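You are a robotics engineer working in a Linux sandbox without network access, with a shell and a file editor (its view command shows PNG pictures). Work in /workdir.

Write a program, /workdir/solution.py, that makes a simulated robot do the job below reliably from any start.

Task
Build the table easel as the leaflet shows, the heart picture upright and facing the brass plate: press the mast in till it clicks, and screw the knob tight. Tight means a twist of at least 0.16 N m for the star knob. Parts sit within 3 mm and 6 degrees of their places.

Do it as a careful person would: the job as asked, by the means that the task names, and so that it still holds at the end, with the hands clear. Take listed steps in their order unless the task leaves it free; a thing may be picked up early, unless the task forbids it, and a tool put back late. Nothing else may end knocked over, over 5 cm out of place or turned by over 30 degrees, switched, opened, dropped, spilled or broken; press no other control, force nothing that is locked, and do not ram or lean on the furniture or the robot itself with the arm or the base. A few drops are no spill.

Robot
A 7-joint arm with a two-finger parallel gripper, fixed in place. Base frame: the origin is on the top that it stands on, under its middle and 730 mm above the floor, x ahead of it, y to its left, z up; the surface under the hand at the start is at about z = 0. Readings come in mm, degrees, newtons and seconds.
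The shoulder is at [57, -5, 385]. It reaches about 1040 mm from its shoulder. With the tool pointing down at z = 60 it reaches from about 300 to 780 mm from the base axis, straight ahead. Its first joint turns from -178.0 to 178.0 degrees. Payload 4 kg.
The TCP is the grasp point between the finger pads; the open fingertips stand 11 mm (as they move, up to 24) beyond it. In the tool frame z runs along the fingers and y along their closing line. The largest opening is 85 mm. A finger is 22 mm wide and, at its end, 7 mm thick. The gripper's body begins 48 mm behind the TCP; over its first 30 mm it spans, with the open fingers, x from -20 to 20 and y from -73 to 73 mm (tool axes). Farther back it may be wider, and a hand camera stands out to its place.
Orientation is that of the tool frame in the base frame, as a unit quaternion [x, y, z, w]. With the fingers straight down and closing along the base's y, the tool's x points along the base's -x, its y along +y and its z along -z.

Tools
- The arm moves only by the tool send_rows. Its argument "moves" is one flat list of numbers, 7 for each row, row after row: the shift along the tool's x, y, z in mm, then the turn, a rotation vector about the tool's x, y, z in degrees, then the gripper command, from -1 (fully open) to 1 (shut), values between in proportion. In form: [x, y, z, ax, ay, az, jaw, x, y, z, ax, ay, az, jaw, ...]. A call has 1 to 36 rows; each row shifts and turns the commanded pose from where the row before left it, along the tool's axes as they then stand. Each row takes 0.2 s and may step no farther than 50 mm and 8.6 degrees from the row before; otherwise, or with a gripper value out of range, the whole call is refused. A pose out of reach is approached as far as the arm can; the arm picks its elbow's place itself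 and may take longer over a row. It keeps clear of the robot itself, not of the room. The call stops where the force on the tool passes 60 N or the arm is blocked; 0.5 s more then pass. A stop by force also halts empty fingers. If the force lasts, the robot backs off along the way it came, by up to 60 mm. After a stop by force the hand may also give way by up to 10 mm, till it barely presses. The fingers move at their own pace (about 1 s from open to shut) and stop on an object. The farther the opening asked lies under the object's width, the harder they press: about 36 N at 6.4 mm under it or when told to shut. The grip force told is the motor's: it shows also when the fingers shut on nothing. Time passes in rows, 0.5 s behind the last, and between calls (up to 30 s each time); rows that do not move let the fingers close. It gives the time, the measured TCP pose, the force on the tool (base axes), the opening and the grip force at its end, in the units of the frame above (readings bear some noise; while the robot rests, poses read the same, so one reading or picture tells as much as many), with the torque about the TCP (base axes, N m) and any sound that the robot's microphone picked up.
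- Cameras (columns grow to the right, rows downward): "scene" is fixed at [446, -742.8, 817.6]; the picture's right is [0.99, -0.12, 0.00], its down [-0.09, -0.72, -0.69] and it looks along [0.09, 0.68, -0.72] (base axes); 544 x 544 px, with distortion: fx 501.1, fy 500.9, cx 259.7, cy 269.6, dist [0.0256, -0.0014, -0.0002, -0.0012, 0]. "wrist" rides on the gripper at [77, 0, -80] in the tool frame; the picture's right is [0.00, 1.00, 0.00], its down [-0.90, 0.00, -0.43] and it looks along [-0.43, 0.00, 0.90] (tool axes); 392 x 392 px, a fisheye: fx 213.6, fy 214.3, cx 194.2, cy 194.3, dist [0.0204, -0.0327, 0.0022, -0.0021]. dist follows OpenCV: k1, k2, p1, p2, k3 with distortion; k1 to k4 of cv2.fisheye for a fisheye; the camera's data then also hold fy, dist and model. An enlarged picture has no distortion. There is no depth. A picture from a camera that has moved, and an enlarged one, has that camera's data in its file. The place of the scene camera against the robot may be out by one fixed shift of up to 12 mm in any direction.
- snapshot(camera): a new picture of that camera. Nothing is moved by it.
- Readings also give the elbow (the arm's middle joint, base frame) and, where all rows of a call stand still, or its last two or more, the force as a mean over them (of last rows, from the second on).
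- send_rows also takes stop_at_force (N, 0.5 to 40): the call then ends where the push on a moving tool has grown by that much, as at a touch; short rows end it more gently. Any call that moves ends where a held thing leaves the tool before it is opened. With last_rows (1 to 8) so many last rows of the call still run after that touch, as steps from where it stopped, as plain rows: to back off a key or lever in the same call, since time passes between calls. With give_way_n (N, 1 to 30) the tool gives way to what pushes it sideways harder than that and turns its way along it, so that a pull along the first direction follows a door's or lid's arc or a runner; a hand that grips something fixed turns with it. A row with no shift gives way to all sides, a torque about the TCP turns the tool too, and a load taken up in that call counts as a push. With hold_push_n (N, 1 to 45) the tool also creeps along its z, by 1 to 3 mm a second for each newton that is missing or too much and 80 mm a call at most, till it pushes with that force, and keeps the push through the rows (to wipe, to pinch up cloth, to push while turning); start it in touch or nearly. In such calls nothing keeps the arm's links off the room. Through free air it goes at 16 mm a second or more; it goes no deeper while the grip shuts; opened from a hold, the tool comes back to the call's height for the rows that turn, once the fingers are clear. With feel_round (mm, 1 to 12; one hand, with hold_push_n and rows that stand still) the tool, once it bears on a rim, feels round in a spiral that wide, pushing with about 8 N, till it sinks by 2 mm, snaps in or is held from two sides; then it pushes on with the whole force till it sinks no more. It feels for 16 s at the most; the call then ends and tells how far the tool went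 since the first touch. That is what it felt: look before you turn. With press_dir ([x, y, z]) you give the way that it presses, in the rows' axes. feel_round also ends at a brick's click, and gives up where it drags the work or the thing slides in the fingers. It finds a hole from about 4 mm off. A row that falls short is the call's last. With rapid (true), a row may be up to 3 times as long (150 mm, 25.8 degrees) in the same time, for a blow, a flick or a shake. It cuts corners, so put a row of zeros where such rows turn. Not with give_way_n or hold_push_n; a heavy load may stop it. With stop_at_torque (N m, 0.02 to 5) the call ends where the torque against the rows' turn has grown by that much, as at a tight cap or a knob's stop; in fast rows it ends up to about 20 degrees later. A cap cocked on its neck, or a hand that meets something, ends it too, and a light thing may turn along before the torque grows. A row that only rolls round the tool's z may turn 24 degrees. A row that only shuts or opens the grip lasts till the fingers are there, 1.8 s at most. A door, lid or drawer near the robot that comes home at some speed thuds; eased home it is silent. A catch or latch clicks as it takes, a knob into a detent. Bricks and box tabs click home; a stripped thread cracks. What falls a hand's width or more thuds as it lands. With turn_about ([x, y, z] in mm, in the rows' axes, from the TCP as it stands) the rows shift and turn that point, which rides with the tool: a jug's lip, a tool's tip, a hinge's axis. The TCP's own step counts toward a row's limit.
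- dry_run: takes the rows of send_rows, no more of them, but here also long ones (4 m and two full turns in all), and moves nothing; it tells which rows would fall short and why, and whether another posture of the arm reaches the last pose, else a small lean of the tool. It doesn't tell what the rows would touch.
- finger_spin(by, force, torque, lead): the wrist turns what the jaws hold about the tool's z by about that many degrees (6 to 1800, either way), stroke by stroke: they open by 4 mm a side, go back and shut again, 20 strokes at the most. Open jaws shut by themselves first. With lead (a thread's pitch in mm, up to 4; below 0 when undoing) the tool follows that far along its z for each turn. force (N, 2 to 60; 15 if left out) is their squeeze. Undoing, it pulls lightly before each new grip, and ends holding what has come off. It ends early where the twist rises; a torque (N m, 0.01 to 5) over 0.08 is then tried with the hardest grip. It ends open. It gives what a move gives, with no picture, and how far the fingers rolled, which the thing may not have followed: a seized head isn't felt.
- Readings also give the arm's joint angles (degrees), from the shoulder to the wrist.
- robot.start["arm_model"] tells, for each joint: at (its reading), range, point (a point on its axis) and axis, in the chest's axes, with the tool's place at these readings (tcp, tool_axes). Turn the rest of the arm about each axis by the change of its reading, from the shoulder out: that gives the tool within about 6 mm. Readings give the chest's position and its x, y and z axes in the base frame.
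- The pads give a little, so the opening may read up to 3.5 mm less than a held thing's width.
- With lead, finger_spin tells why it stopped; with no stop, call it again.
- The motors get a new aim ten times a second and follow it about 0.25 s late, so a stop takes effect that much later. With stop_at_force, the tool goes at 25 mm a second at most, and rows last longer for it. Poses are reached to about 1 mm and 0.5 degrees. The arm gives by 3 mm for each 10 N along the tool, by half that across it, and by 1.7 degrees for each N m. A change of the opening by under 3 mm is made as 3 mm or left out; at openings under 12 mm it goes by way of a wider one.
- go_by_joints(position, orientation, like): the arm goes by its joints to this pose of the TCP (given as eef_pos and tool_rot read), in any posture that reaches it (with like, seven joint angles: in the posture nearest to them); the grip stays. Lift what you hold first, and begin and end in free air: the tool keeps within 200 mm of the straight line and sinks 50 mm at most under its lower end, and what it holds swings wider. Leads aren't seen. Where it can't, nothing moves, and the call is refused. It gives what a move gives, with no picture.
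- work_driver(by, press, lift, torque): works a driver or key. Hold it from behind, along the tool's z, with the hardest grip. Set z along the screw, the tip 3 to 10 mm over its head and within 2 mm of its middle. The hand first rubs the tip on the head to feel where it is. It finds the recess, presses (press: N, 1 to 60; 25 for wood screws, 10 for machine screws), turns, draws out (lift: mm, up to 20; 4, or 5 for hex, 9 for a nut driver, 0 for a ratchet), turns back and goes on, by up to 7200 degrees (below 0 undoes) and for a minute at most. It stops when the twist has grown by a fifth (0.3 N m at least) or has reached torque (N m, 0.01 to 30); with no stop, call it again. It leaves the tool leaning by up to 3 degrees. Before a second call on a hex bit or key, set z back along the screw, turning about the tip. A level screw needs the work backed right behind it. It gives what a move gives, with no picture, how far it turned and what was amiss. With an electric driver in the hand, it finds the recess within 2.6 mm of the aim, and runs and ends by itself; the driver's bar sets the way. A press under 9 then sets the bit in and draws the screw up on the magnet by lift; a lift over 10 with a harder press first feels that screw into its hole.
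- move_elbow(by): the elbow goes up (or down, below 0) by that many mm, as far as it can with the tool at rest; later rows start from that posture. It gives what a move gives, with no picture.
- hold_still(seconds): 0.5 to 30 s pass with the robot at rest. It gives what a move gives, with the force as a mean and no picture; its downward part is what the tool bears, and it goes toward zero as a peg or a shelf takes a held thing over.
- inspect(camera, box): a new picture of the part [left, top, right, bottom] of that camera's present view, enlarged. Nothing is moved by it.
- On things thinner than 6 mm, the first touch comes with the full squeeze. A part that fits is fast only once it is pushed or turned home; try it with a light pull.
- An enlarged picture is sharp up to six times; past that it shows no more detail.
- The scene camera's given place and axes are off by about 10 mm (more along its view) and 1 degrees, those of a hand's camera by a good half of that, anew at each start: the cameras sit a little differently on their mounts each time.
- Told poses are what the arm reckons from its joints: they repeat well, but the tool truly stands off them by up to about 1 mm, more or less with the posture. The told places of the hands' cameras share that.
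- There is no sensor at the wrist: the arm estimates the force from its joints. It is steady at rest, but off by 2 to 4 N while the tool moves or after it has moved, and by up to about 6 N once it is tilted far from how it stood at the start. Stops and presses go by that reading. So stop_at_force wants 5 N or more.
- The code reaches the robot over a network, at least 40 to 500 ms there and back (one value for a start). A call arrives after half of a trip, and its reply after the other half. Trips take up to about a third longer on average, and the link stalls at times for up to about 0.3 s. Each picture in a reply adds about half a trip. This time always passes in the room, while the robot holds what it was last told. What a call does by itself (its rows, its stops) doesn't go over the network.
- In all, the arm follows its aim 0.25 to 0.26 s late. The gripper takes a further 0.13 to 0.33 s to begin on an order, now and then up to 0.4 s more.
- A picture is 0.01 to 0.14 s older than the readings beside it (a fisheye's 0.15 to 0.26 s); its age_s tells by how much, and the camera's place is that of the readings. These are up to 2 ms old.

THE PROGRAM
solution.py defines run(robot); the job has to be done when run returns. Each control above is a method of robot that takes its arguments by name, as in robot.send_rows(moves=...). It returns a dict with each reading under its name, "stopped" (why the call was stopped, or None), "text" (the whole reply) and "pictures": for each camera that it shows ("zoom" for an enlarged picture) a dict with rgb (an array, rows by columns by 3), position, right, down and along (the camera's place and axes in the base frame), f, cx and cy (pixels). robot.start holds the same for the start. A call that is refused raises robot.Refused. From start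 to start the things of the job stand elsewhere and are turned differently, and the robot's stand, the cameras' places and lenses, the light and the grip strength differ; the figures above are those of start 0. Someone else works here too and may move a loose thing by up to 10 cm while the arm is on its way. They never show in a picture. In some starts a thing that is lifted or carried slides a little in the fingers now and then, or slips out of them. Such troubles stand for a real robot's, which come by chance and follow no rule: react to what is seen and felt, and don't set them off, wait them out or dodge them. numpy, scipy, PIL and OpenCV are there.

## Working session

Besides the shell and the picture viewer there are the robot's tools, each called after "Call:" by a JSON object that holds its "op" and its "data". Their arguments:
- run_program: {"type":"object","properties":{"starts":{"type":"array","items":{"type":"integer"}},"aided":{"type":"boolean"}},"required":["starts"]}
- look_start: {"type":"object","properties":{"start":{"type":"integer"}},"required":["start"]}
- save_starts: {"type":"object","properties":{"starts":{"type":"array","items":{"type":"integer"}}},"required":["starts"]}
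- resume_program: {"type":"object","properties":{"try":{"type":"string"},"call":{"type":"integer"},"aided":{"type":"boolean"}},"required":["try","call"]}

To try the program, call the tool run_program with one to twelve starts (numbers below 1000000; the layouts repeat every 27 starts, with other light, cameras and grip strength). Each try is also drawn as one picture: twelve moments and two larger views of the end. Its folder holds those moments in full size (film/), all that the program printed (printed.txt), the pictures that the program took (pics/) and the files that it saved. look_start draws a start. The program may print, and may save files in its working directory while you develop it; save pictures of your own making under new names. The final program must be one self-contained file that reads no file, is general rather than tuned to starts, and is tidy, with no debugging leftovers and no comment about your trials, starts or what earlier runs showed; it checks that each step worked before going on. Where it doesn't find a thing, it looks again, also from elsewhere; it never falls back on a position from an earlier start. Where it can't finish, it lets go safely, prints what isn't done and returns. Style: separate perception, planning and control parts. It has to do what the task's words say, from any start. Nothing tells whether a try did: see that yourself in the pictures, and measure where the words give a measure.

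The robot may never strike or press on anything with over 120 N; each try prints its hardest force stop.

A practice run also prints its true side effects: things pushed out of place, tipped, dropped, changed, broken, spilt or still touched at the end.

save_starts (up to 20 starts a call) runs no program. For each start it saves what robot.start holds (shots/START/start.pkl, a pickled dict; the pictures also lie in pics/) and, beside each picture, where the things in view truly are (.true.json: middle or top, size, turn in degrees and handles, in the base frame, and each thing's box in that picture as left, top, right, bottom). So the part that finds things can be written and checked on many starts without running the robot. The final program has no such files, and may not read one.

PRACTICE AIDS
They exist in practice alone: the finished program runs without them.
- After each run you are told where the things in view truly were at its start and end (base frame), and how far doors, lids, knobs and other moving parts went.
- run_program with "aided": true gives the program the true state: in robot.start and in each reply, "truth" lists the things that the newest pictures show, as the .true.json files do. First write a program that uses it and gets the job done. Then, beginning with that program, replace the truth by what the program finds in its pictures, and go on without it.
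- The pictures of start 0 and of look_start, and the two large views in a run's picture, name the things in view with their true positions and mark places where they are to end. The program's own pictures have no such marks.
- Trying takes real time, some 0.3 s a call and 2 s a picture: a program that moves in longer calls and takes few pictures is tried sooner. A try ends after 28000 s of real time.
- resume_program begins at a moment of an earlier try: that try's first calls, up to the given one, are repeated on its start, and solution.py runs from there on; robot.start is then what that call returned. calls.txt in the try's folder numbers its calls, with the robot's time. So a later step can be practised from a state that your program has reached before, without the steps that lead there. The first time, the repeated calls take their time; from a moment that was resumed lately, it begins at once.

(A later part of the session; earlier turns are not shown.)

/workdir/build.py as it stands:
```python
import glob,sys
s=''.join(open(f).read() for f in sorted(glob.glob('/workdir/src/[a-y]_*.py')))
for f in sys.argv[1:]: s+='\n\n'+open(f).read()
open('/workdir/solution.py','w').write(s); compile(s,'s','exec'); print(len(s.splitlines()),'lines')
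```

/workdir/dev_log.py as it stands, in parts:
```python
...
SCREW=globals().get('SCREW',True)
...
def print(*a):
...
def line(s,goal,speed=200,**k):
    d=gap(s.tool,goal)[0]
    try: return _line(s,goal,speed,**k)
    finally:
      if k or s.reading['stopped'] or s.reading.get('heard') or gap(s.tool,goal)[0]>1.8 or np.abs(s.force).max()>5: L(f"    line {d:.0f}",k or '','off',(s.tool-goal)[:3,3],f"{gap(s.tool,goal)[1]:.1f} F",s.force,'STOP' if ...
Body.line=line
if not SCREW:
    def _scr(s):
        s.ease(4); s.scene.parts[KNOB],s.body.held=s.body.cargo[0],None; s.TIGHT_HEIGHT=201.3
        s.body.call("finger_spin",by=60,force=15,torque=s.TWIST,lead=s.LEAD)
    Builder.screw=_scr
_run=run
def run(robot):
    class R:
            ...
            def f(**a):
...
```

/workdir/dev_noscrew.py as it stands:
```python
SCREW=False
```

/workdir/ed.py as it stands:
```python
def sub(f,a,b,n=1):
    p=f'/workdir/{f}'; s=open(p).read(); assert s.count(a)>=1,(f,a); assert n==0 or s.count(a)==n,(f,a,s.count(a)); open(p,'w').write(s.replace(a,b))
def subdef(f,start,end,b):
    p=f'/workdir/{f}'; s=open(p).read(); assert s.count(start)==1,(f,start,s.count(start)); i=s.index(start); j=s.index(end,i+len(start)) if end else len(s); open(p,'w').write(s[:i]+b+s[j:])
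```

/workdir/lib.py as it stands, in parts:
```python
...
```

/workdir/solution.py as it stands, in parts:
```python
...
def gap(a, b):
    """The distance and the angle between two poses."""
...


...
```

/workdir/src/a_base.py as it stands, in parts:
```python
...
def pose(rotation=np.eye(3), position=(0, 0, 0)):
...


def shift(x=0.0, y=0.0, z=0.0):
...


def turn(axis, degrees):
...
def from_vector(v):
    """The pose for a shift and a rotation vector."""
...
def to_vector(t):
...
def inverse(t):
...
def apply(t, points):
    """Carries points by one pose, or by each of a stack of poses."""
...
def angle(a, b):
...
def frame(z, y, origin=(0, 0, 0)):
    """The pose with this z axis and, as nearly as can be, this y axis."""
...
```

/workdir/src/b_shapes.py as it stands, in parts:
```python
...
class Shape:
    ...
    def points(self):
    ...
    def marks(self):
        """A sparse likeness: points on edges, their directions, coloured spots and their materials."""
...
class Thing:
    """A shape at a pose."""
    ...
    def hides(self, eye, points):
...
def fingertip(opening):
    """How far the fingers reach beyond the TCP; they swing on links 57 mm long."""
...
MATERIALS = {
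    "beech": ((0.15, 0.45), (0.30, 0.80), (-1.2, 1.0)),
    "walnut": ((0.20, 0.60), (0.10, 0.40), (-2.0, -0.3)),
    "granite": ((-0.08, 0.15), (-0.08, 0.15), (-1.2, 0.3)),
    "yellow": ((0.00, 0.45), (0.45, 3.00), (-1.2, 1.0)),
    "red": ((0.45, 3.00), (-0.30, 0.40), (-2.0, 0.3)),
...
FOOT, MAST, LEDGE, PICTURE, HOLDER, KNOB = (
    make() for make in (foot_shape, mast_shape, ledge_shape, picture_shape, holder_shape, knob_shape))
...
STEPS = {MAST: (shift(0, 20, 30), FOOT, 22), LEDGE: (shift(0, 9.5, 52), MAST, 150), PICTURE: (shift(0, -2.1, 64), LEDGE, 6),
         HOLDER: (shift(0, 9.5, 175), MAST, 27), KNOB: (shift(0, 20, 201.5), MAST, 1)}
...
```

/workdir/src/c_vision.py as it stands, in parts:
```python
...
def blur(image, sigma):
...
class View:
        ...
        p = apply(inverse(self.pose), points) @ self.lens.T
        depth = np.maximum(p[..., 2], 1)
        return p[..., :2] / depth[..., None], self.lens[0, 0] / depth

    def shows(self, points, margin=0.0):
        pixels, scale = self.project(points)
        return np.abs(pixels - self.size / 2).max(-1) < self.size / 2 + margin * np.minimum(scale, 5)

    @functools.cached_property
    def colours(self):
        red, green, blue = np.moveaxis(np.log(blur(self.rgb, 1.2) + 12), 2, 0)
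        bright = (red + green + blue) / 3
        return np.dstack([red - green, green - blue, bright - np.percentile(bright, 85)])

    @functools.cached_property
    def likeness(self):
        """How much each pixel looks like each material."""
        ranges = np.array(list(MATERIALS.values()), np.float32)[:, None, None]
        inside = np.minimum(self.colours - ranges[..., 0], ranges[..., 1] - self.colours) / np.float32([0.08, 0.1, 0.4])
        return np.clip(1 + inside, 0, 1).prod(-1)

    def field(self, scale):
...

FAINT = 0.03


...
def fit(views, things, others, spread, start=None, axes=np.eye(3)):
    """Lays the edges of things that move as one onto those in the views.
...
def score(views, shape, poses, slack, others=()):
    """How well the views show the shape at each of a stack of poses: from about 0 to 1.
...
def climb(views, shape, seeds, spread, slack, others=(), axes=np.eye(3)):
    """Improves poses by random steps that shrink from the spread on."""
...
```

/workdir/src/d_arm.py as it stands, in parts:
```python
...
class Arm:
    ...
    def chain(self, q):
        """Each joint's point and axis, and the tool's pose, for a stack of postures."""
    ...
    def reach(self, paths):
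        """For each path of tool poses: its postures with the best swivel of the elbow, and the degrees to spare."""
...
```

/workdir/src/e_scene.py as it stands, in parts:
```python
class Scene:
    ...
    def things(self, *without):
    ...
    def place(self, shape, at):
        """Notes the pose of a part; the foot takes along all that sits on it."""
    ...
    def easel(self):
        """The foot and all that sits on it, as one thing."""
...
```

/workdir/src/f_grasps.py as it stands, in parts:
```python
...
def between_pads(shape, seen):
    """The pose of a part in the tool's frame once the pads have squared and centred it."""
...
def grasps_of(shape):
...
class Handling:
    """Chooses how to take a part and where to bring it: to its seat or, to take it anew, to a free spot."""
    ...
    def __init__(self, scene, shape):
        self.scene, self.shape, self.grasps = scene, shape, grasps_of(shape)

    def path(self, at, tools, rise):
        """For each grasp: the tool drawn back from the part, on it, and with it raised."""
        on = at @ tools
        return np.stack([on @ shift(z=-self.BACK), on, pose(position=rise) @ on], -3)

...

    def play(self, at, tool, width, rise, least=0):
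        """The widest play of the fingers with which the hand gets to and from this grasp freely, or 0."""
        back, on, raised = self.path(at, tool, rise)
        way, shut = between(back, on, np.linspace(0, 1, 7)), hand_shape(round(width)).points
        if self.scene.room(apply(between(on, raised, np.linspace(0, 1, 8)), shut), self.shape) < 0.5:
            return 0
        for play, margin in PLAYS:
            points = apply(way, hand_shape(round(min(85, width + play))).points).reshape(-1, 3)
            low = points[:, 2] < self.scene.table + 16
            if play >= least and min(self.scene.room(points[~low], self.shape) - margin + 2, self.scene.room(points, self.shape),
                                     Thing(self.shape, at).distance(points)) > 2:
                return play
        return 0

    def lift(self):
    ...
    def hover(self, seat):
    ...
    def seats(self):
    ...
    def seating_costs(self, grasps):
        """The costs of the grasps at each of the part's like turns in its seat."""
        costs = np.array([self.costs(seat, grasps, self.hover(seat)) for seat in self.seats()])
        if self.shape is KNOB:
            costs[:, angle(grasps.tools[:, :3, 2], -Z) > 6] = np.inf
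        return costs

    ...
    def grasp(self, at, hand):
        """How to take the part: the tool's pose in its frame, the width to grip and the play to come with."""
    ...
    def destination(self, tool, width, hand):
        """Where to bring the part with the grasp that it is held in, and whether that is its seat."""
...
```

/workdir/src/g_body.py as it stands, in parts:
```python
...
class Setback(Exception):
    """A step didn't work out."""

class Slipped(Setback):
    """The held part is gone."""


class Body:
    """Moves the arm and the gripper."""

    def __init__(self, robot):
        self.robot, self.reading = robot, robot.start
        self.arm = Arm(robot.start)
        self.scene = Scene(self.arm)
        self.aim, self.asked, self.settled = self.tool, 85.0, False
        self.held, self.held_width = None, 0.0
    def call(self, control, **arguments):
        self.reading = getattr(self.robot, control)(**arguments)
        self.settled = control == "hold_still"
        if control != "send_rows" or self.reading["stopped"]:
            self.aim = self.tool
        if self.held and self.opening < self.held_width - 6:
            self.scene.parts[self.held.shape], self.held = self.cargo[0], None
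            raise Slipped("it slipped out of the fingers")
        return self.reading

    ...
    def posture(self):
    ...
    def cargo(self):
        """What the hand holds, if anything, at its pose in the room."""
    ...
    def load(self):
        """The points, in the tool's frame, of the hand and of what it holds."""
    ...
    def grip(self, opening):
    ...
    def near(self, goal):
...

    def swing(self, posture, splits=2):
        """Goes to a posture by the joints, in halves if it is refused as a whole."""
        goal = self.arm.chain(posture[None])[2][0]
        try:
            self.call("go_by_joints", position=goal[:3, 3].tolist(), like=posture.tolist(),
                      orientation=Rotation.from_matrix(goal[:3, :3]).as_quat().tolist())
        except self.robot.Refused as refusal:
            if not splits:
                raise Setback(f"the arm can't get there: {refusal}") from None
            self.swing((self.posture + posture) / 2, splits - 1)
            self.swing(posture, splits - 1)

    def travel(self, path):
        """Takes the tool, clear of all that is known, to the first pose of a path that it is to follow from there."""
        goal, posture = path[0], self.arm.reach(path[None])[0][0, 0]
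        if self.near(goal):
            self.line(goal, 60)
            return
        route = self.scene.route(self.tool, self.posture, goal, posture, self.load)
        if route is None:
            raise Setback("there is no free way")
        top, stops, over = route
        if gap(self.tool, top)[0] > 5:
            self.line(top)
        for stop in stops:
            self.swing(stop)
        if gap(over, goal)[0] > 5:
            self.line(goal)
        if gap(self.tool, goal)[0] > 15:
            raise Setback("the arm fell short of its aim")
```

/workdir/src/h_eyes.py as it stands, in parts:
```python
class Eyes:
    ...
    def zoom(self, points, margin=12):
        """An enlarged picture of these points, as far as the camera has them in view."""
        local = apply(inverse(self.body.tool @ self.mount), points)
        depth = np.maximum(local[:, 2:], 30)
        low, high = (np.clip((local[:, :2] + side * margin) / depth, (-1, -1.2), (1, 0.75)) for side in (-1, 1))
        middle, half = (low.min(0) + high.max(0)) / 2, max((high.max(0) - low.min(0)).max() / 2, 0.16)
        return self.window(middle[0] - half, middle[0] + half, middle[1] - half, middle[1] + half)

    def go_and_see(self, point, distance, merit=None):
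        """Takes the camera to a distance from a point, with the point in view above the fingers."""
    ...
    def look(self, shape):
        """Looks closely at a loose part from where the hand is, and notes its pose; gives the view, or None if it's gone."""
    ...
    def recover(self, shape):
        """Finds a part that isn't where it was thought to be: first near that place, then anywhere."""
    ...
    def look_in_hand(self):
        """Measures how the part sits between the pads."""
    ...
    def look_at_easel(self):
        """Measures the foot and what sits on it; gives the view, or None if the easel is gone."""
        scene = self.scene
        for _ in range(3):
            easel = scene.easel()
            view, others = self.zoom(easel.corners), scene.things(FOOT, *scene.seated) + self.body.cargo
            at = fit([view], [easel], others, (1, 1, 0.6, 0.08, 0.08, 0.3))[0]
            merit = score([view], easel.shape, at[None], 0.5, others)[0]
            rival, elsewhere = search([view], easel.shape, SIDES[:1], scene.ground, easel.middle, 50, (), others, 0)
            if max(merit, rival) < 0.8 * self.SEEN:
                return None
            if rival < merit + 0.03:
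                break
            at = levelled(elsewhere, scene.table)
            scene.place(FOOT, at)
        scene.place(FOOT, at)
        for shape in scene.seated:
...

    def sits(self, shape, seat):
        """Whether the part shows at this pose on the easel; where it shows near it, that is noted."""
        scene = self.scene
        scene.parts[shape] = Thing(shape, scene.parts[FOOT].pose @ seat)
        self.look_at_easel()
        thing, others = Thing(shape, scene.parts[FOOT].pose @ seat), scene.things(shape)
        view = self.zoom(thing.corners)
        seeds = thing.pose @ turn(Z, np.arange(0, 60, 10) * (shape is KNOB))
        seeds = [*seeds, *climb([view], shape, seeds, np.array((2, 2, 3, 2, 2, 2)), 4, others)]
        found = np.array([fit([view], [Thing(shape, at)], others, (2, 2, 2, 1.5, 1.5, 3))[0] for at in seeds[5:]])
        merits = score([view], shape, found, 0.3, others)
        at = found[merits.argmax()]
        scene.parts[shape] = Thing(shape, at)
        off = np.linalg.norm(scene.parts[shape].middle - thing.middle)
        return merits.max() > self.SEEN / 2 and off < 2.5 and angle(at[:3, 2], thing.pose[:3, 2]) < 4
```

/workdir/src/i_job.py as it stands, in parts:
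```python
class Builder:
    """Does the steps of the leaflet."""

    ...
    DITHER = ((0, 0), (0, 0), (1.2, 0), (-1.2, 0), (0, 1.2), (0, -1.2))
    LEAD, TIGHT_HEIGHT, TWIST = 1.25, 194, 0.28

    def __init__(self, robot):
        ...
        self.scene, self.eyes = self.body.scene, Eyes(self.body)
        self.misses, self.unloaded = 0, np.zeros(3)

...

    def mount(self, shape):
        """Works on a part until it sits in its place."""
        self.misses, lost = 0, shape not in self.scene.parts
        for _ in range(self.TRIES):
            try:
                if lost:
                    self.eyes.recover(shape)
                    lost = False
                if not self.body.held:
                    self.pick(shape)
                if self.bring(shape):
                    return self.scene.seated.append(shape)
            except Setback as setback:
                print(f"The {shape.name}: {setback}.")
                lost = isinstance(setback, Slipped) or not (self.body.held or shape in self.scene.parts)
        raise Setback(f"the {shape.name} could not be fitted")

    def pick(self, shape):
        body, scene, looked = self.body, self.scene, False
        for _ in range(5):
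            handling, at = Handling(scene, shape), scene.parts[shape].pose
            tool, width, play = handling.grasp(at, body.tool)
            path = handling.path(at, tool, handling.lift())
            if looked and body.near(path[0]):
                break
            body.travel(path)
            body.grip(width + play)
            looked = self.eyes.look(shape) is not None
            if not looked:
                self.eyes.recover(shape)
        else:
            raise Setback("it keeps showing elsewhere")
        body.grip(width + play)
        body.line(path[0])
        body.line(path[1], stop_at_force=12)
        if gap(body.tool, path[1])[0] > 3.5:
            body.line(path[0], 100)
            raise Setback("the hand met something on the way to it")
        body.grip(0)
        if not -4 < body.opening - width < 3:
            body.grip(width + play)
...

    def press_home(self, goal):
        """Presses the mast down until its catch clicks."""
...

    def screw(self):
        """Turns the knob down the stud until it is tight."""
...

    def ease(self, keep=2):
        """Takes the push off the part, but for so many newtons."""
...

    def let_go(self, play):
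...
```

View /workdir/v/sv.png

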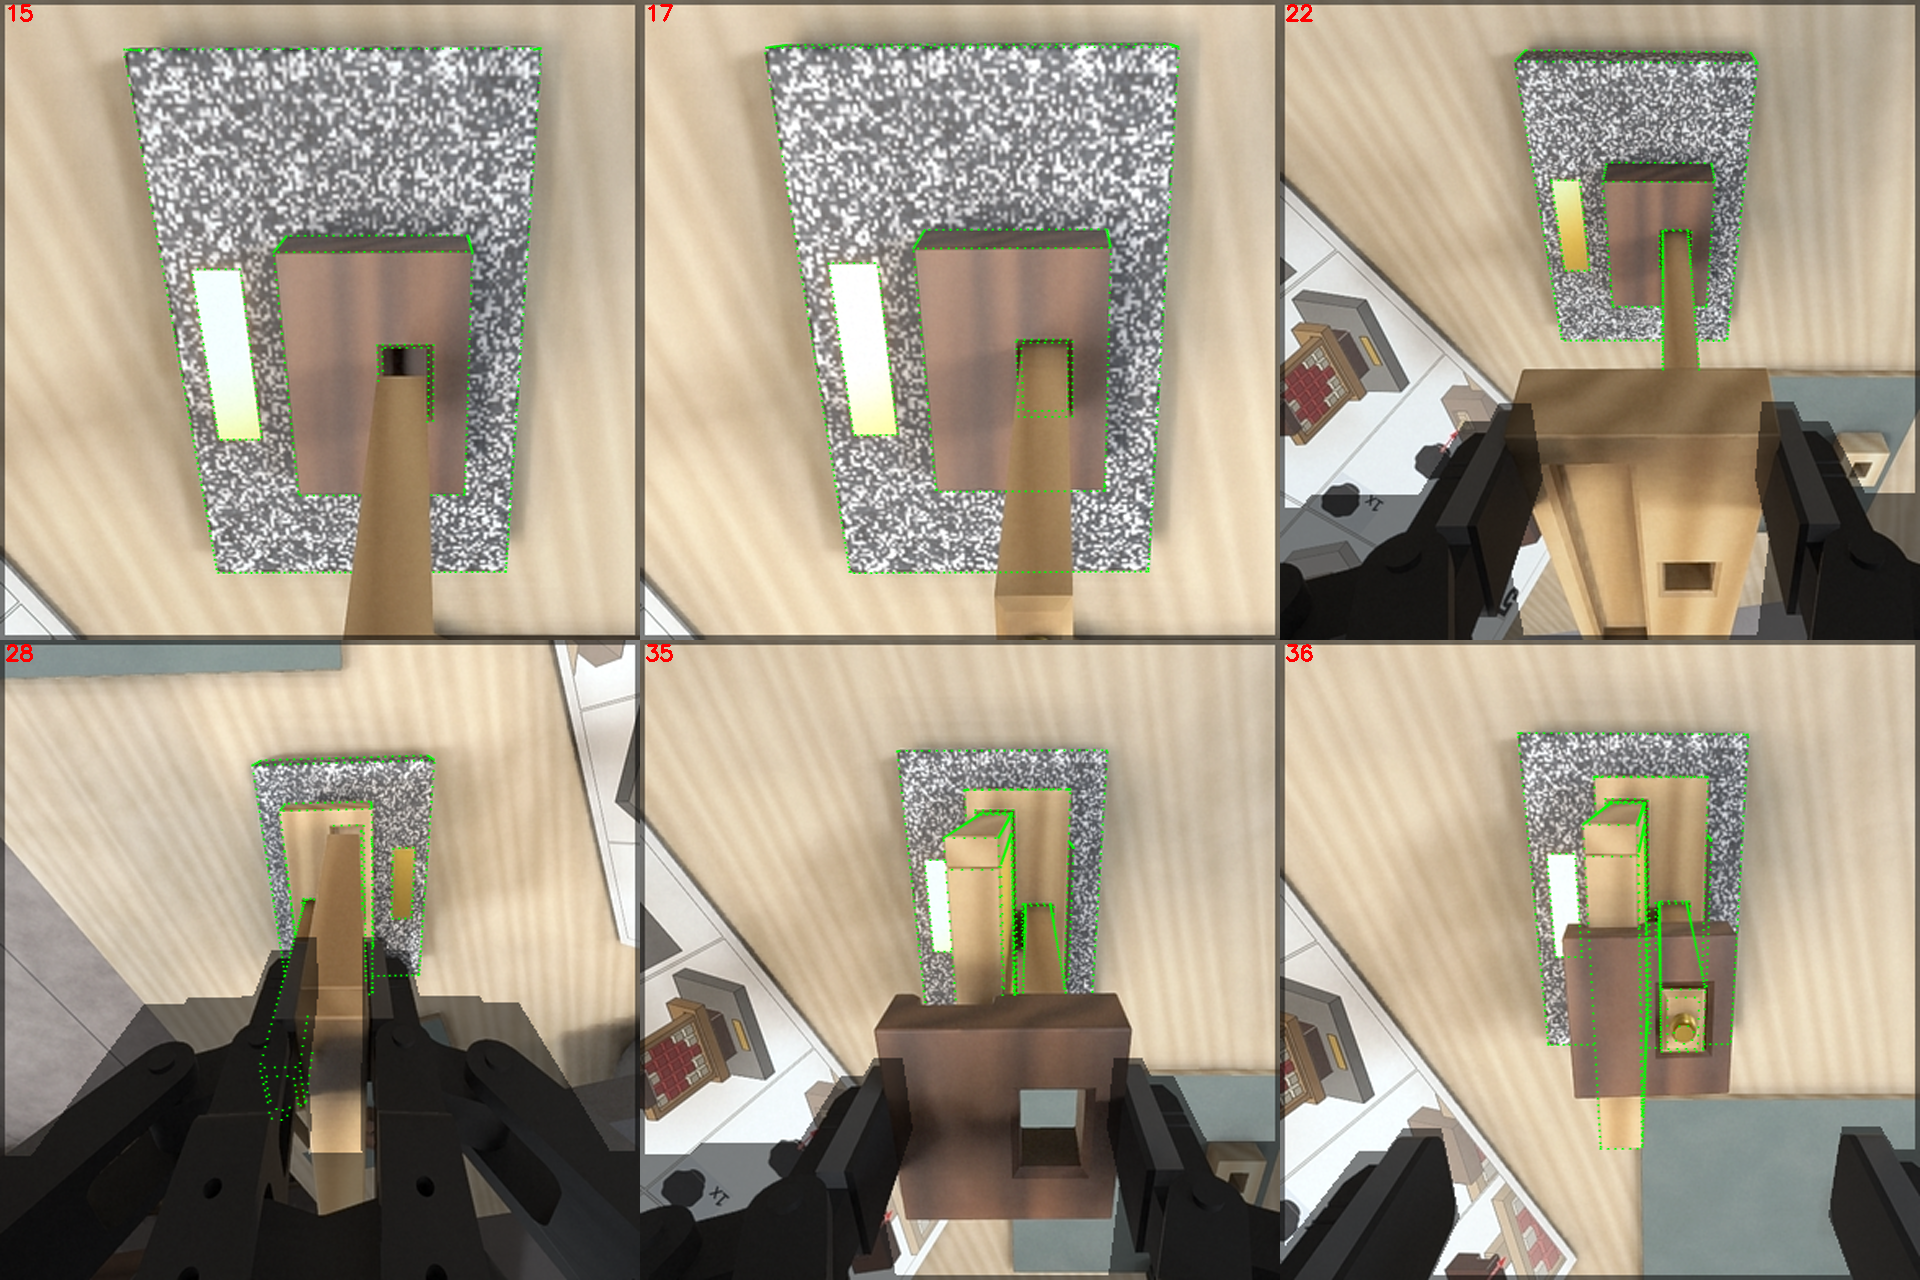

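```bash
cd /workdir && python3 - <<'EOF'
import pickle
print(pickle.load(open('shots/0/start.pkl','rb'))['arm_model']['range'])
EOF
cat > e1.py <<'EOF'
from ed import *
A,B,C,E,F,G,H,I=['src/'+n+'.py' for n in 'a_base b_shapes c_vision e_scene f_grasps g_body h_eyes i_job'.split()]
sub(C,'''        return np.clip(1 + inside, 0, 1).prod(-1)
''','''        likeness = np.clip(1 + inside, 0, 1).prod(-1)
        likeness[list(MATERIALS).index("yellow"), blur(self.rgb, 2).min(2) > GLARE] = 1
        return likeness
''')
sub(C,"FAINT = 0.03\n","FAINT, GLARE = 0.03, 215\n")
sub(H,'''        local = apply(inverse(self.body.tool @ self.mount), points)
''','''        local = apply(inverse(self.body.tool @ self.mount), points)
''')
sub(H,"view, others = self.zoom(easel.corners), scene.things(FOOT, *scene.seated) + self.body.cargo","""others, points = scene.things(FOOT, *scene.seated) + self.body.cargo, apply(easel.pose, easel.shape.marks[0])
            covered = np.any([thing.hides((self.body.tool @ self.mount)[:3, 3], points) for thing in (self.body.hand, *others)], 0)
            view = self.zoom(np.vstack([points[~covered], scene.parts[FOOT].corners]))""")
sub(H,"if max(merit, rival) < 0.8 * self.SEEN:","if max(merit, rival) < 0.7 * self.SEEN:")
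subdef(H,"    def sits(",None,'''    def sits(self, shape, seat):
        """Whether the part shows at this pose on the easel; the pose that it shows at is noted."""
        scene = self.scene
        scene.parts[shape] = Thing(shape, scene.parts[FOOT].pose @ seat)
        self.look_at_easel()
        due, others = Thing(shape, scene.parts[FOOT].pose @ seat), scene.things(shape)
        view, found = self.zoom(due.corners), []
        seeds = due.pose @ turn(Z, np.arange(0, 60, 10) * (shape is KNOB))
        for spread, doubt in (((0.4, 0.4, 0.3, 0.4, 0.4, 2), 0), ((2, 2, 4, 4, 4, 3), 0.05)):
            for at in climb([view], shape, seeds, np.array(spread), 3, others):
                at = fit([view], [Thing(shape, at)], others, np.maximum(spread, 0.6))[0]
                found.append((score([view], shape, at[None], 0.4, others)[0] - doubt, at))
        merit, at = max(found, key=lambda f: f[0])
        scene.place(shape, at)
        if merit < self.SEEN:
            raise Lost("it doesn't show on the easel")
        return np.linalg.norm(scene.parts[shape].middle - due.middle) < 2.8 and angle(at[:3, 2], due.pose[:3, 2]) < 5
''')
sub(G,'''class Slipped(Setback):
    """The held part is gone."""
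''','''class Lost(Setback):
    """A part isn't where it was."""
''')
sub(G,'raise Slipped(','raise Lost(')
subdef(G,"    def swing(","    def travel(",'''    def swing(self, posture, splits=2):
        """Goes to a posture by the joints, in halves if it is refused as a whole; tells whether it was stopped."""
        goal = self.arm.chain(posture[None])[2][0]
        try:
            return bool(self.call("go_by_joints", position=goal[:3, 3].tolist(), like=posture.tolist(),
                                  orientation=Rotation.from_matrix(goal[:3, :3]).as_quat().tolist())["stopped"])
        except self.robot.Refused as refusal:
            if not splits:
                raise Setback(f"the arm can't get there: {refusal}") from None
            return self.swing((self.posture + posture) / 2, splits - 1) or self.swing(posture, splits - 1)

''')
subdef(G,"        if gap(self.tool, top)[0] > 5:",None,'''        stopped = gap(self.tool, top)[0] > 5 and self.line(top)
        stopped = stopped or any(self.swing(stop) for stop in stops)
        stopped = stopped or gap(over, goal)[0] > 5 and self.line(goal)
        if stopped or gap(self.tool, goal)[0] > 15:
            raise Blocked("the arm fell short of its aim")
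''')
sub(G,'class Body:','''class Blocked(Setback):
    """The arm didn't get through on a way that seemed free."""


class Body:''')
# planner: knob twist
subdef(F,"    def path(self","    def play(",'''    def path(self, at, tools, rise, twist=0):
        """For each grasp: the tool drawn back from the part (which it has given a twist), on it, and with it raised."""
        on = at @ tools
        return np.stack([at @ turn(Z, twist) @ tools @ shift(z=-self.BACK), on, pose(position=rise) @ on], -3)

    def costs(self, at, grasps, rise, twist=0):
        """How awkward each grasp is with the part at this pose; infinite if the arm or the ground rules it out."""
        on = at @ grasps.tools
        lean = angle(on[:, :3, 2], -Z)
        lowest = on[:, 2, 3] + fingertip(grasps.widths) * on[:, 2, 2] - 11 * np.abs(on[:, 2, 0])
        todo = (lean < (13 if twist else 80)) & (lowest > apply(at, self.shape.points)[:, 2].min() + 0.8)
        spare = np.full(len(on), -99.0)
        spare[todo] = self.scene.arm.reach(self.path(at, grasps.tools[todo], rise, twist))[1]
        return np.where(spare > 3, (lean / (10 if twist else 35)) ** 2 + np.maximum(0, 12 - spare) / 6, np.inf)

''')
subdef(F,"        costs = np.array([self.costs(seat, grasps","    @functools.cached_property\n    def endings",'''        return np.array([self.costs(seat, grasps, self.hover(seat), self.twist) for seat in self.seats()])

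''')
sub(F,"        self.scene, self.shape, self.grasps = scene, shape, grasps_of(shape)\n","        self.scene, self.shape, self.grasps = scene, shape, grasps_of(shape)\n        self.twist = -50 if shape is KNOB else 0\n")
subdef(I,"    def mount(self","    def press_home",'''    def mount(self, shape):
        """Works on a part until it sits in its place."""
        self.misses, lost = 0, shape not in self.scene.parts
        for _ in range(self.TRIES):
            try:
                if lost:
                    self.eyes.recover(shape)
                    lost = False
                if not self.body.held:
                    self.pick(shape)
                if self.bring(shape):
                    return self.scene.seated.append(shape)
            except Setback as setback:
                print(f"The {shape.name}: {setback}.")
                lost = isinstance(setback, Lost) or not (self.body.held or shape in self.scene.parts)
                self.blocks += isinstance(setback, Blocked)
                if self.blocks > 1:
                    break
        raise Setback(f"the {shape.name} could not be fitted")

    def approach(self, shape):
        """Brings the open hand before a part; gives the path to take it on, the width to grip and the fingers' play."""
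        body, scene, looked = self.body, self.scene, False
        for _ in range(6):
            handling, thing = Handling(scene, shape), scene.parts[shape]
            try:
                tool, width, play = handling.grasp(thing.pose, body.tool)
            except Setback:
                if looked:
                    raise
                self.eyes.go_and_see(thing.middle, 260)
            else:
                path = handling.path(thing.pose, tool, handling.lift())
                if looked and body.near(path[0]):
                    return path, width, play
                body.travel(path)
                body.grip(width + play)
            looked = self.eyes.look(shape) is not None
            if not looked:
                self.eyes.recover(shape)
        raise Setback("it keeps showing elsewhere")

    def pick(self, shape):
        body = self.body
        (back, on, raised), width, play = self.approach(shape)
        body.grip(width + play)
        body.line(back)
        body.line(on, stop_at_force=12)
        if gap(body.tool, on)[0] > 3.5:
            body.line(back, 100)
            raise Setback("the hand met something on the way to it")
        body.grip(0)
        if not -4 < body.opening - width < 3:
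            body.grip(width + play)
            body.line(back, 100)
            raise Setback("the fingers didn't shut on it")
        self.unloaded, at = body.force, self.scene.parts.pop(shape).pose
        body.held, body.held_width = Thing(shape, between_pads(shape, inverse(body.tool) @ at)), width
        if body.line(raised, stop_at_force=14):
            body.line(on, stop_at_force=14)
            self.let_go(play)
            raise Setback("it doesn't come away")
        self.eyes.look_in_hand()

    def bring(self, shape):
        """Puts the held part in its seat or, if its grasp doesn't suit that, on a free spot; tells whether it sits."""
        body, scene, looked = self.body, self.scene, False
        for _ in range(5):
            handling, tool = Handling(scene, shape), inverse(body.held.pose)
            goal, final = handling.destination(tool, body.held_width, body.tool)
            rise = handling.hover(goal) if final else handling.lift()
            path = handling.path(goal, tool, rise, handling.twist * final)[::-1]
            if looked and body.near(path[0]):
                break
            body.travel(path)
            self.eyes.look_in_hand()
            looked = not final or self.eyes.look_at_easel() is not None
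            if not looked:
                self.eyes.recover(FOOT)
        else:
            raise Setback("its place keeps showing elsewhere")
        play = np.clip(handling.play(goal, tool, body.held_width, rise), 9, 24)
        if not final:
            self.lower(goal, 3, slack=4)
            self.let_go(play)
            return False
        seat, _, entry = STEPS[shape]
        self.lower(goal @ shift(*self.DITHER[self.misses % len(self.DITHER)]), entry, slack=3.5 if shape is MAST else 2.5)
        if shape is MAST:
            self.press_home(goal)
        if shape is KNOB:
            self.screw(goal, handling.twist)
            seat = shift(*seat[:2, 3], self.TIGHT_HEIGHT)
        self.let_go(play)
        if not self.eyes.sits(shape, seat) and shape not in (MAST, KNOB):
            raise Setback("it doesn't show in its place")
        return True

    def lower(self, goal, entry, slack):
        """Lowers the held part along the goal's z axis until it bears; it meets its mate at the entry's height."""
        body, up = self.body, goal[:3, 2]
        aside, height, checks = np.zeros(3), entry + 4, 0

        def tool_at(level):
            return pose(position=level * up + aside) @ goal @ inverse(body.held.pose)

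        body.line(tool_at(height), 40)
        self.unloaded = body.force
        while checks < 3:
            body.line(tool_at(-8), stop_at_force=6 + 1.5 * checks)
            off = (body.cargo[0].pose - goal)[:3, 3]
            if abs(off @ up) >= slack:
                self.eyes.look_in_hand()
                off = (body.cargo[0].pose - goal)[:3, 3]
            checks += off @ up > height - 3
            height = off @ up
            if height < slack:
                break
            push = body.force - self.unloaded
            aside = off - height * up + np.clip(0.1 * (push - (push @ up) * up), -0.5, 0.5)
            body.line(tool_at(height + 2), 20)
        if not -6 < height < slack:
            self.misses += 1
            body.line(tool_at(entry + Handling.HOVER), 25)
            raise Setback(f"it ended {height:+.0f} mm from the height of its place")

''')
sub(I,"self.misses, self.unloaded = 0, np.zeros(3)","self.misses, self.blocks, self.unloaded = 0, 0, np.zeros(3)")
subdef(I,"    def screw(self","    def ease(",'''    def screw(self, seat, twist):
        """Starts the knob on the stud with a twist, takes it anew squarely and turns it down until it is tight."""
        body = self.body
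        body.line(seat @ turn(Z, twist) @ inverse(seat) @ shift(z=-1.2) @ body.aim)
        knob, body.held = body.cargo[0], None
        self.scene.parts[KNOB] = knob
        body.grip(body.held_width + 12)
        square = frame(-seat[:3, 2], body.tool[:3, 1], apply(seat, (0, 0, 6 + fingertip(body.held_width))))
        body.line(square, 20)
        for _ in range(self.SPINS):
            reply = body.call("finger_spin", by=900, force=15, torque=self.TWIST, lead=self.LEAD)
            if "twist" in (reply["stopped"] or "") and square[2, 3] - body.tool[2, 3] > 5:
                return
        raise Setback("it doesn't get tight")

''')
sub(I,"LEAD, TIGHT_HEIGHT, TWIST = 1.25, 194, 0.28","LEAD, TIGHT_HEIGHT, TWIST, SPINS = 1.25, 194, 0.28, 6")
subdef('dev_log.py',"if not SCREW:","_run=run",'''if not SCREW:
    Builder.TIGHT_HEIGHT=201.3; _call=Body.call
    def _c(s,control,**a):
        if control!='finger_spin': return _call(s,control,**a)
        s.line(shift(z=-5.3)@s.aim); return {'stopped':'twist'}
    Body.call=_c
''')
sub('dev_log.py',"if k or s.reading['stopped']","if 0<k.get('stop_at_force',0)<12 or s.reading['stopped']")
sub('dev_log.py',"{k or ''}","",0) if 0 else None
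sub('dev_log.py',"k or '','off'","float(k.get('stop_at_force',0)) or '','off'")
EOF
python3 e1.py; python3 build.py dev_noscrew.py dev_log.py; cat > lg.sh <<'EOF'
#!/bin/bash
# lg.sh RUN_START [from-pattern]
sed -n "/${2:-.}/,\$p" /workdir/runs/$1/log.txt | sed 's/  */ /g; s/\[ /[/g; s/ \]/]/g' | cut -c1-${W:-150}
EOF
chmod +x lg.sh; export OMP_NUM_THREADS=1 OPENBLAS_NUM_THREADS=1; python3 t3.py 4 22; python3 - <<'EOF'
from lib import *
r=np.random.default_rng(0)
for sh in (MAST,LEDGE,KNOB):
    g=grasps_of(sh); t=g.tools[r.integers(len(g.tools))]; seen=from_vector(r.normal(size=6))@inverse(t)
    print(to_vector(between_pads(sh,seen)@t),to_vector(seen@t),to_vector(between_pads(sh,inverse(t))@t))
EOF
```

```text
[[-175.0, 175.0], [-126.0, 126.0], [-175.0, 175.0], [2.0, 145.0], [-175.0, 175.0], [-117.0, 117.0], [-175.0, 175.0]]
1631 lines
 4 mas[[0,0,132] l0 +32] led[[50,0,12] l15 +32] pic[[-39,0,84] l0 +32] hol[[-12,0,9] l0 +24] kno[[0,0,14] l30 +24]>[525. 150.]kno[[0,0,14] l0 +32]  22s
22 mas[[0,0,132] l0 +32] led[[-40,0,16] l45 +24]>[525.  75.]led[[-50,0,12] l15 +32] pic[[39,0,84] l0 +32] hol[[0,0,11] l15 +32] kno[[0,0,14] l0 +32]  6s
[-0.12 -0.    0.11 -0.    0.36  0.  ] [-0.13  0.64  0.1  -0.54  0.36  1.3 ] [ 0.  0. -0.  0.  0.  0.]
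[ 0.97 -0.   -1.27 -0.    0.04 -0.  ] [ 0.95 -0.7  -1.27 -0.62  0.04 -2.33] [ 0.  0. -0.  0.  0.  0.]
[-1.26 -0.15 -0.54 -0.56  0.42  0.15] [-1.25 -0.73 -0.54 -0.32  0.41  1.04] [ 0.  0. -0.  0.  0.  0.]
```

Call:
{"op": "run_program", "data": {"starts": [0,13,22,15,4,9,26,7], "aided": true}}

```text
start 0: the program ran to its end; ended at 223 s after 95 calls; force stops 0; side effects: easel ledge is still touched; picture: runs/016_start0/film.png
truly, at the start (base frame, mm): easel foot middle [472.0, -79.0, 26.0], turned -122.0 degrees; easel ledge middle [200.0, -223.0, 18.0], turned -166.0 degrees; heart picture middle [749.0, 106.0, 68.0], turned 40.0 degrees; top holder middle [624.0, 92.0, 18.0], turned 37.0 degrees; easel mast middle [333.0, -258.0, 95.0], turned 55.0 degrees; star knob middle [296.0, -329.0, 20.0], turned 1.0 degrees; easel leaflet middle [360.0, 219.0, 133.0], turned 45.0 degrees; picture board middle [712.0, 180.0, 15.0], turned 40.0 degrees
truly, at the end (base frame, mm): easel foot middle [472.0, -79.0, 26.0], turned -122.0 degrees; easel ledge middle [540.0, 227.0, 233.0], turned 114.0 degrees; heart picture middle [749.0, 106.0, 68.0], turned 40.0 degrees; top holder middle [624.0, 92.0, 18.0], turned 37.0 degrees; easel mast middle [489.0, -90.0, 116.0], turned 58.0 degrees; star knob middle [296.0, -329.0, 20.0], turned 1.0 degrees; easel leaflet middle [360.0, 219.0, 133.0], turned 45.0 degrees; picture board middle [712.0, 180.0, 15.0], turned 40.0 degrees
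218s The ledge: there is no place to look from.
 if getattr(getattr(s,'body',None),'held',None) else None); r=f(s,*a,**k); after(s,a,r,pre); return r
                                                                                       ~^^^^^^^^^^
  File "solution.py", line 1300, in look_at_easel
    easel = scene.easel()
  File "solution.py", line 751, in easel
    return Thing(easel_shape(*self.seated), self.parts[FOOT].pose)
                                            ~~~~~~~~~~^^^^^^
KeyError: <<run_path>.Shape object at 0x7f740a9bc6e0>

start 13: the program ran to its end; ended at 170 s after 78 calls; force stops 0; side effects: none; picture: runs/016_start13/film.png
truly, at the start (base frame, mm): easel foot middle [628.0, 83.0, 26.0], turned -176.0 degrees; easel ledge middle [412.0, -61.0, 18.0], turned -27.0 degrees; heart picture middle [869.0, 210.0, 68.0], turned 46.0 degrees; top holder middle [721.0, 237.0, 18.0], turned -21.0 degrees; easel mast middle [485.0, -164.0, 95.0], turned 54.0 degrees; star knob middle [370.0, -133.0, 20.0], turned -180.0 degrees; mast board middle [406.0, -145.0, 17.0], turned 54.0 degrees
truly, at the end (base frame, mm): easel foot middle [628.0, 83.0, 26.0], turned -176.0 degrees; easel ledge middle [629.0, 73.0, 61.0], turned -178.0 degrees; heart picture middle [869.0, 210.0, 68.0], turned 46.0 degrees; top holder middle [721.0, 237.0, 18.0], turned -21.0 degrees; easel mast middle [629.0, 63.0, 116.0], turned 4.0 degrees; star knob middle [370.0, -133.0, 20.0], turned -180.0 degrees; easel leaflet middle [398.0, 239.0, 133.0], turned 47.0 degrees; mast board middle [406.0, -145.0, 17.0], turned 54.0 degrees; picture board middle [825.0, 280.0, 15.0], turned 46.0 degrees
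155s The ledge: there is no place for the ledge.
155s The ledge: there is no place for the ledge.
155s The ledge: there is no place for the ledge.
155s The ledge: there is no place for the ledge.
155s The ledge: there is no place for the ledge.
155s The ledge: there is no place for the ledge.
155s The ledge: there is no place for the ledge.
155s The ledge: there is no place for the ledge.
155s Giving up: the ledge could not be fitted. Not fitted: ledge, picture, top holder, star knob.

start 22: the program ran to its end; ended at 204 s after 104 calls; force stops 0; side effects: none; picture: runs/016_start22/film.png
truly, at the start (base frame, mm): easel foot middle [505.0, -79.0, 26.0], turned 174.0 degrees; easel ledge middle [864.0, -291.0, 16.0], turned 54.0 degrees; heart picture middle [350.0, 179.0, 68.0], turned 105.0 degrees; top holder middle [286.0, 131.0, 18.0], turned 3.0 degrees; easel mast middle [725.0, -200.0, 95.0], turned 137.0 degrees; star knob middle [610.0, -208.0, 20.0], turned -166.0 degrees; easel leaflet middle [369.0, -313.0, 133.0], turned 135.0 degrees; mast board middle [695.0, -275.0, 17.0], turned 137.0 degrees
truly, at the end (base frame, mm): easel foot middle [505.0, -79.0, 26.0], turned 174.0 degrees; easel ledge middle [878.0, -287.0, 16.0], turned 21.0 degrees; heart picture middle [350.0, 179.0, 68.0], turned 105.0 degrees; top holder middle [286.0, 131.0, 18.0], turned 3.0 degrees; easel mast middle [503.0, -99.0, 116.0], turned 173.0 degrees; star knob middle [611.0, -208.0, 20.0], turned -167.0 degrees; mast board middle [696.0, -275.0, 17.0], turned 136.0 degrees; easel leaflet middle [369.0, -313.0, 133.0], turned 135.0 degrees
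119s The mast: it ended +20 mm from the height of its place.
177s The ledge: the fingers didn't shut on it.
195s The ledge: there is no place for the ledge.
195s The ledge: there is no place for the ledge.
195s The ledge: there is no place for the ledge.
195s The ledge: there is no place for the ledge.
195s The ledge: there is no place for the ledge.
195s The ledge: there is no place for the ledge.
195s The ledge: there is no place for the ledge.
195s Giving up: the ledge could not be fitted. Not fitted: ledge, picture, top holder, star knob.

start 15: the program ran to its end; ended at 414 s after 116 calls; force stops 0; side effects: none; picture: runs/016_start15/film.png
truly, at the start (base frame, mm): easel foot middle [361.0, 311.0, 26.0], turned -18.0 degrees; easel ledge middle [560.0, 260.0, 18.0], turned -47.0 degrees; heart picture middle [73.0, 476.0, 68.0], turned -179.0 degrees; top holder middle [29.0, 397.0, 18.0], turned -139.0 degrees; easel mast middle [648.0, 419.0, 95.0], turned 161.0 degrees; star knob middle [767.0, 333.0, 20.0], turned -121.0 degrees; picture board middle [54.0, 396.0, 15.0], turned -179.0 degrees
truly, at the end (base frame, mm): easel foot middle [361.0, 311.0, 26.0], turned -18.0 degrees; easel ledge middle [364.0, 321.0, 61.0], turned -18.0 degrees; heart picture middle [302.0, 451.0, 22.0], turned 114.0 degrees; top holder middle [29.0, 397.0, 18.0], turned -139.0 degrees; easel mast middle [368.0, 330.0, 116.0], turned 162.0 degrees; star knob middle [767.0, 333.0, 20.0], turned -121.0 degrees; picture board middle [54.0, 396.0, 15.0], turned -179.0 degrees; mast board middle [653.0, 338.0, 17.0], turned 161.0 degrees; easel leaflet middle [435.0, 36.0, 133.0], turned -172.0 degrees
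161s The picture: it slipped out of the fingers.
196s The picture: there is no way to take the picture.
228s The picture: there is no way to take the picture.
260s The picture: there is no way to take the picture.
292s The picture: there is no way to take the picture.
324s The picture: there is no way to take the picture.
356s The picture: there is no way to take the picture.
388s The picture: there is no way to take the picture.
388s Giving up: the picture could not be fitted. Not fitted: picture, top holder, star knob.

start 4: the program ran to its end; ended at 391 s after 260 calls; force stops 0; side effects: none; picture: runs/016_start4/film.png
truly, at the start (base frame, mm): easel foot middle [499.0, -12.0, 26.0], turned -161.0 degrees; easel ledge middle [190.0, -245.0, 18.0], turned -109.0 degrees; heart picture middle [717.0, 112.0, 68.0], turned 35.0 degrees; top holder middle [711.0, 202.0, 18.0], turned 9.0 degrees; easel mast middle [329.0, -226.0, 95.0], turned 61.0 degrees; star knob middle [193.0, -96.0, 20.0], turned 15.0 degrees; easel leaflet middle [324.0, 287.0, 133.0], turned 28.0 degrees; picture board middle [688.0, 189.0, 15.0], turned 35.0 degrees
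truly, at the end (base frame, mm): easel foot middle [499.0, -12.0, 26.0], turned -161.0 degrees; easel ledge middle [502.0, -21.0, 61.0], turned -161.0 degrees; heart picture middle [529.0, 145.0, 59.0], turned -60.0 degrees; top holder middle [711.0, 201.0, 18.0], turned 9.0 degrees; easel mast middle [505.0, -31.0, 116.0], turned 19.0 degrees; star knob middle [193.0, -96.0, 20.0], turned 15.0 degrees; easel leaflet middle [324.0, 287.0, 133.0], turned 28.0 degrees; picture board middle [688.0, 189.0, 15.0], turned 35.0 degrees
128s The ledge: it slipped out of the fingers.
218s The picture: it doesn't show in its place.
248s The picture: it doesn't show in its place.
284s The picture: it ended +18 mm from the height of its place.
301s The picture: it ended +18 mm from the height of its place.
319s The picture: it ended +17 mm from the height of its place.
336s The picture: it ended +17 mm from the height of its place.
353s The picture: it ended +15 mm from the height of its place.
370s The picture: it ended +18 mm from the height of its place.
370s Giving up: the picture could not be fitted. Not fitted: picture, top holder, star knob.

start 9: the program ran to its end; ended at 14 s after 13 calls; force stops 0; side effects: none; picture: runs/016_start9/film.png
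truly, at the start (base frame, mm): easel foot middle [452.0, 42.0, 26.0], turned 8.0 degrees; easel ledge middle [205.0, -65.0, 18.0], turned -134.0 degrees; heart picture middle [707.0, 196.0, 68.0], turned 56.0 degrees; top holder middle [593.0, 133.0, 16.0], turned 81.0 degrees; easel mast middle [314.0, -225.0, 95.0], turned 39.0 degrees; star knob middle [378.0, -88.0, 11.0], turned -159.0 degrees; mast board middle [244.0, -185.0, 17.0], turned 39.0 degrees
truly, at the end (base frame, mm): easel foot middle [452.0, 42.0, 26.0], turned 8.0 degrees; easel ledge middle [205.0, -65.0, 18.0], turned -134.0 degrees; heart picture middle [707.0, 196.0, 68.0], turned 56.0 degrees; top holder middle [593.0, 133.0, 16.0], turned 81.0 degrees; easel mast middle [314.0, -225.0, 95.0], turned 39.0 degrees; star knob middle [378.0, -88.0, 11.0], turned -159.0 degrees; easel leaflet middle [312.0, 296.0, 133.0], turned 43.0 degrees
14s Giving up: there is no place to look from. Not fitted: mast, ledge, picture, top holder, star knob.

start 26: the program ran to its end; ended at 232 s after 94 calls; force stops 0; side effects: none; picture: runs/016_start26/film.png
truly, at the start (base frame, mm): easel foot middle [610.0, 25.0, 26.0], turned 98.0 degrees; easel ledge middle [377.0, -181.0, 18.0], turned 133.0 degrees; heart picture middle [793.0, 178.0, 68.0], turned 39.0 degrees; top holder middle [708.0, 265.0, 18.0], turned -125.0 degrees; easel mast middle [441.0, -152.0, 95.0], turned 52.0 degrees; star knob middle [336.0, 1.0, 20.0], turned 172.0 degrees; easel leaflet middle [468.0, 352.0, 133.0], turned 36.0 degrees; mast board middle [363.0, -129.0, 17.0], turned 52.0 degrees; picture board middle [758.0, 253.0, 15.0], turned 39.0 degrees
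truly, at the end (base frame, mm): easel foot middle [610.0, 25.0, 26.0], turned 98.0 degrees; easel ledge middle [601.0, 23.0, 61.0], turned 100.0 degrees; heart picture middle [793.0, 178.0, 68.0], turned 39.0 degrees; top holder middle [708.0, 265.0, 18.0], turned -125.0 degrees; easel mast middle [590.0, 22.0, 116.0], turned 98.0 degrees; star knob middle [336.0, 1.0, 20.0], turned 172.0 degrees; mast board middle [363.0, -129.0, 17.0], turned 52.0 degrees; picture board middle [758.0, 253.0, 15.0], turned 39.0 degrees; easel leaflet middle [468.0, 352.0, 133.0], turned 36.0 degrees
171s The ledge: the fingers didn't shut on it.
214s The ledge: there is no place for the ledge.
214s The ledge: there is no place for the ledge.
214s The ledge: there is no place for the ledge.
214s The ledge: there is no place for the ledge.
214s The ledge: there is no place for the ledge.
214s The ledge: there is no place for the ledge.
214s The ledge: there is no place for the ledge.
214s Giving up: the ledge could not be fitted. Not fitted: ledge, picture, top holder, star knob.

start 7: the program ran to its end; ended at 294 s after 164 calls; force stops 0; side effects: none; picture: runs/016_start7/film.png
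truly, at the start (base frame, mm): easel foot middle [501.0, 33.0, 26.0], turned 138.0 degrees; easel ledge middle [283.0, -62.0, 18.0], turned 42.0 degrees; heart picture middle [782.0, 136.0, 68.0], turned 40.0 degrees; top holder middle [661.0, 287.0, 18.0], turned -137.0 degrees; easel mast middle [376.0, -210.0, 95.0], turned 38.0 degrees; star knob middle [461.0, -213.0, 11.0], turned 7.0 degrees; easel leaflet middle [311.0, 234.0, 133.0], turned 38.0 degrees
truly, at the end (base frame, mm): easel foot middle [501.0, 33.0, 26.0], turned 138.0 degrees; easel ledge middle [495.0, 26.0, 61.0], turned 139.0 degrees; heart picture middle [502.0, 35.0, 123.0], turned 139.0 degrees; top holder middle [495.0, 26.0, 184.0], turned 139.0 degrees; easel mast middle [488.0, 18.0, 116.0], turned -42.0 degrees; star knob middle [488.0, 18.0, 212.0], turned -32.0 degrees; easel leaflet middle [311.0, 234.0, 133.0], turned 38.0 degrees; mast board middle [306.0, -169.0, 17.0], turned 38.0 degrees; picture board middle [747.0, 210.0, 15.0], turned 40.0 degrees
```

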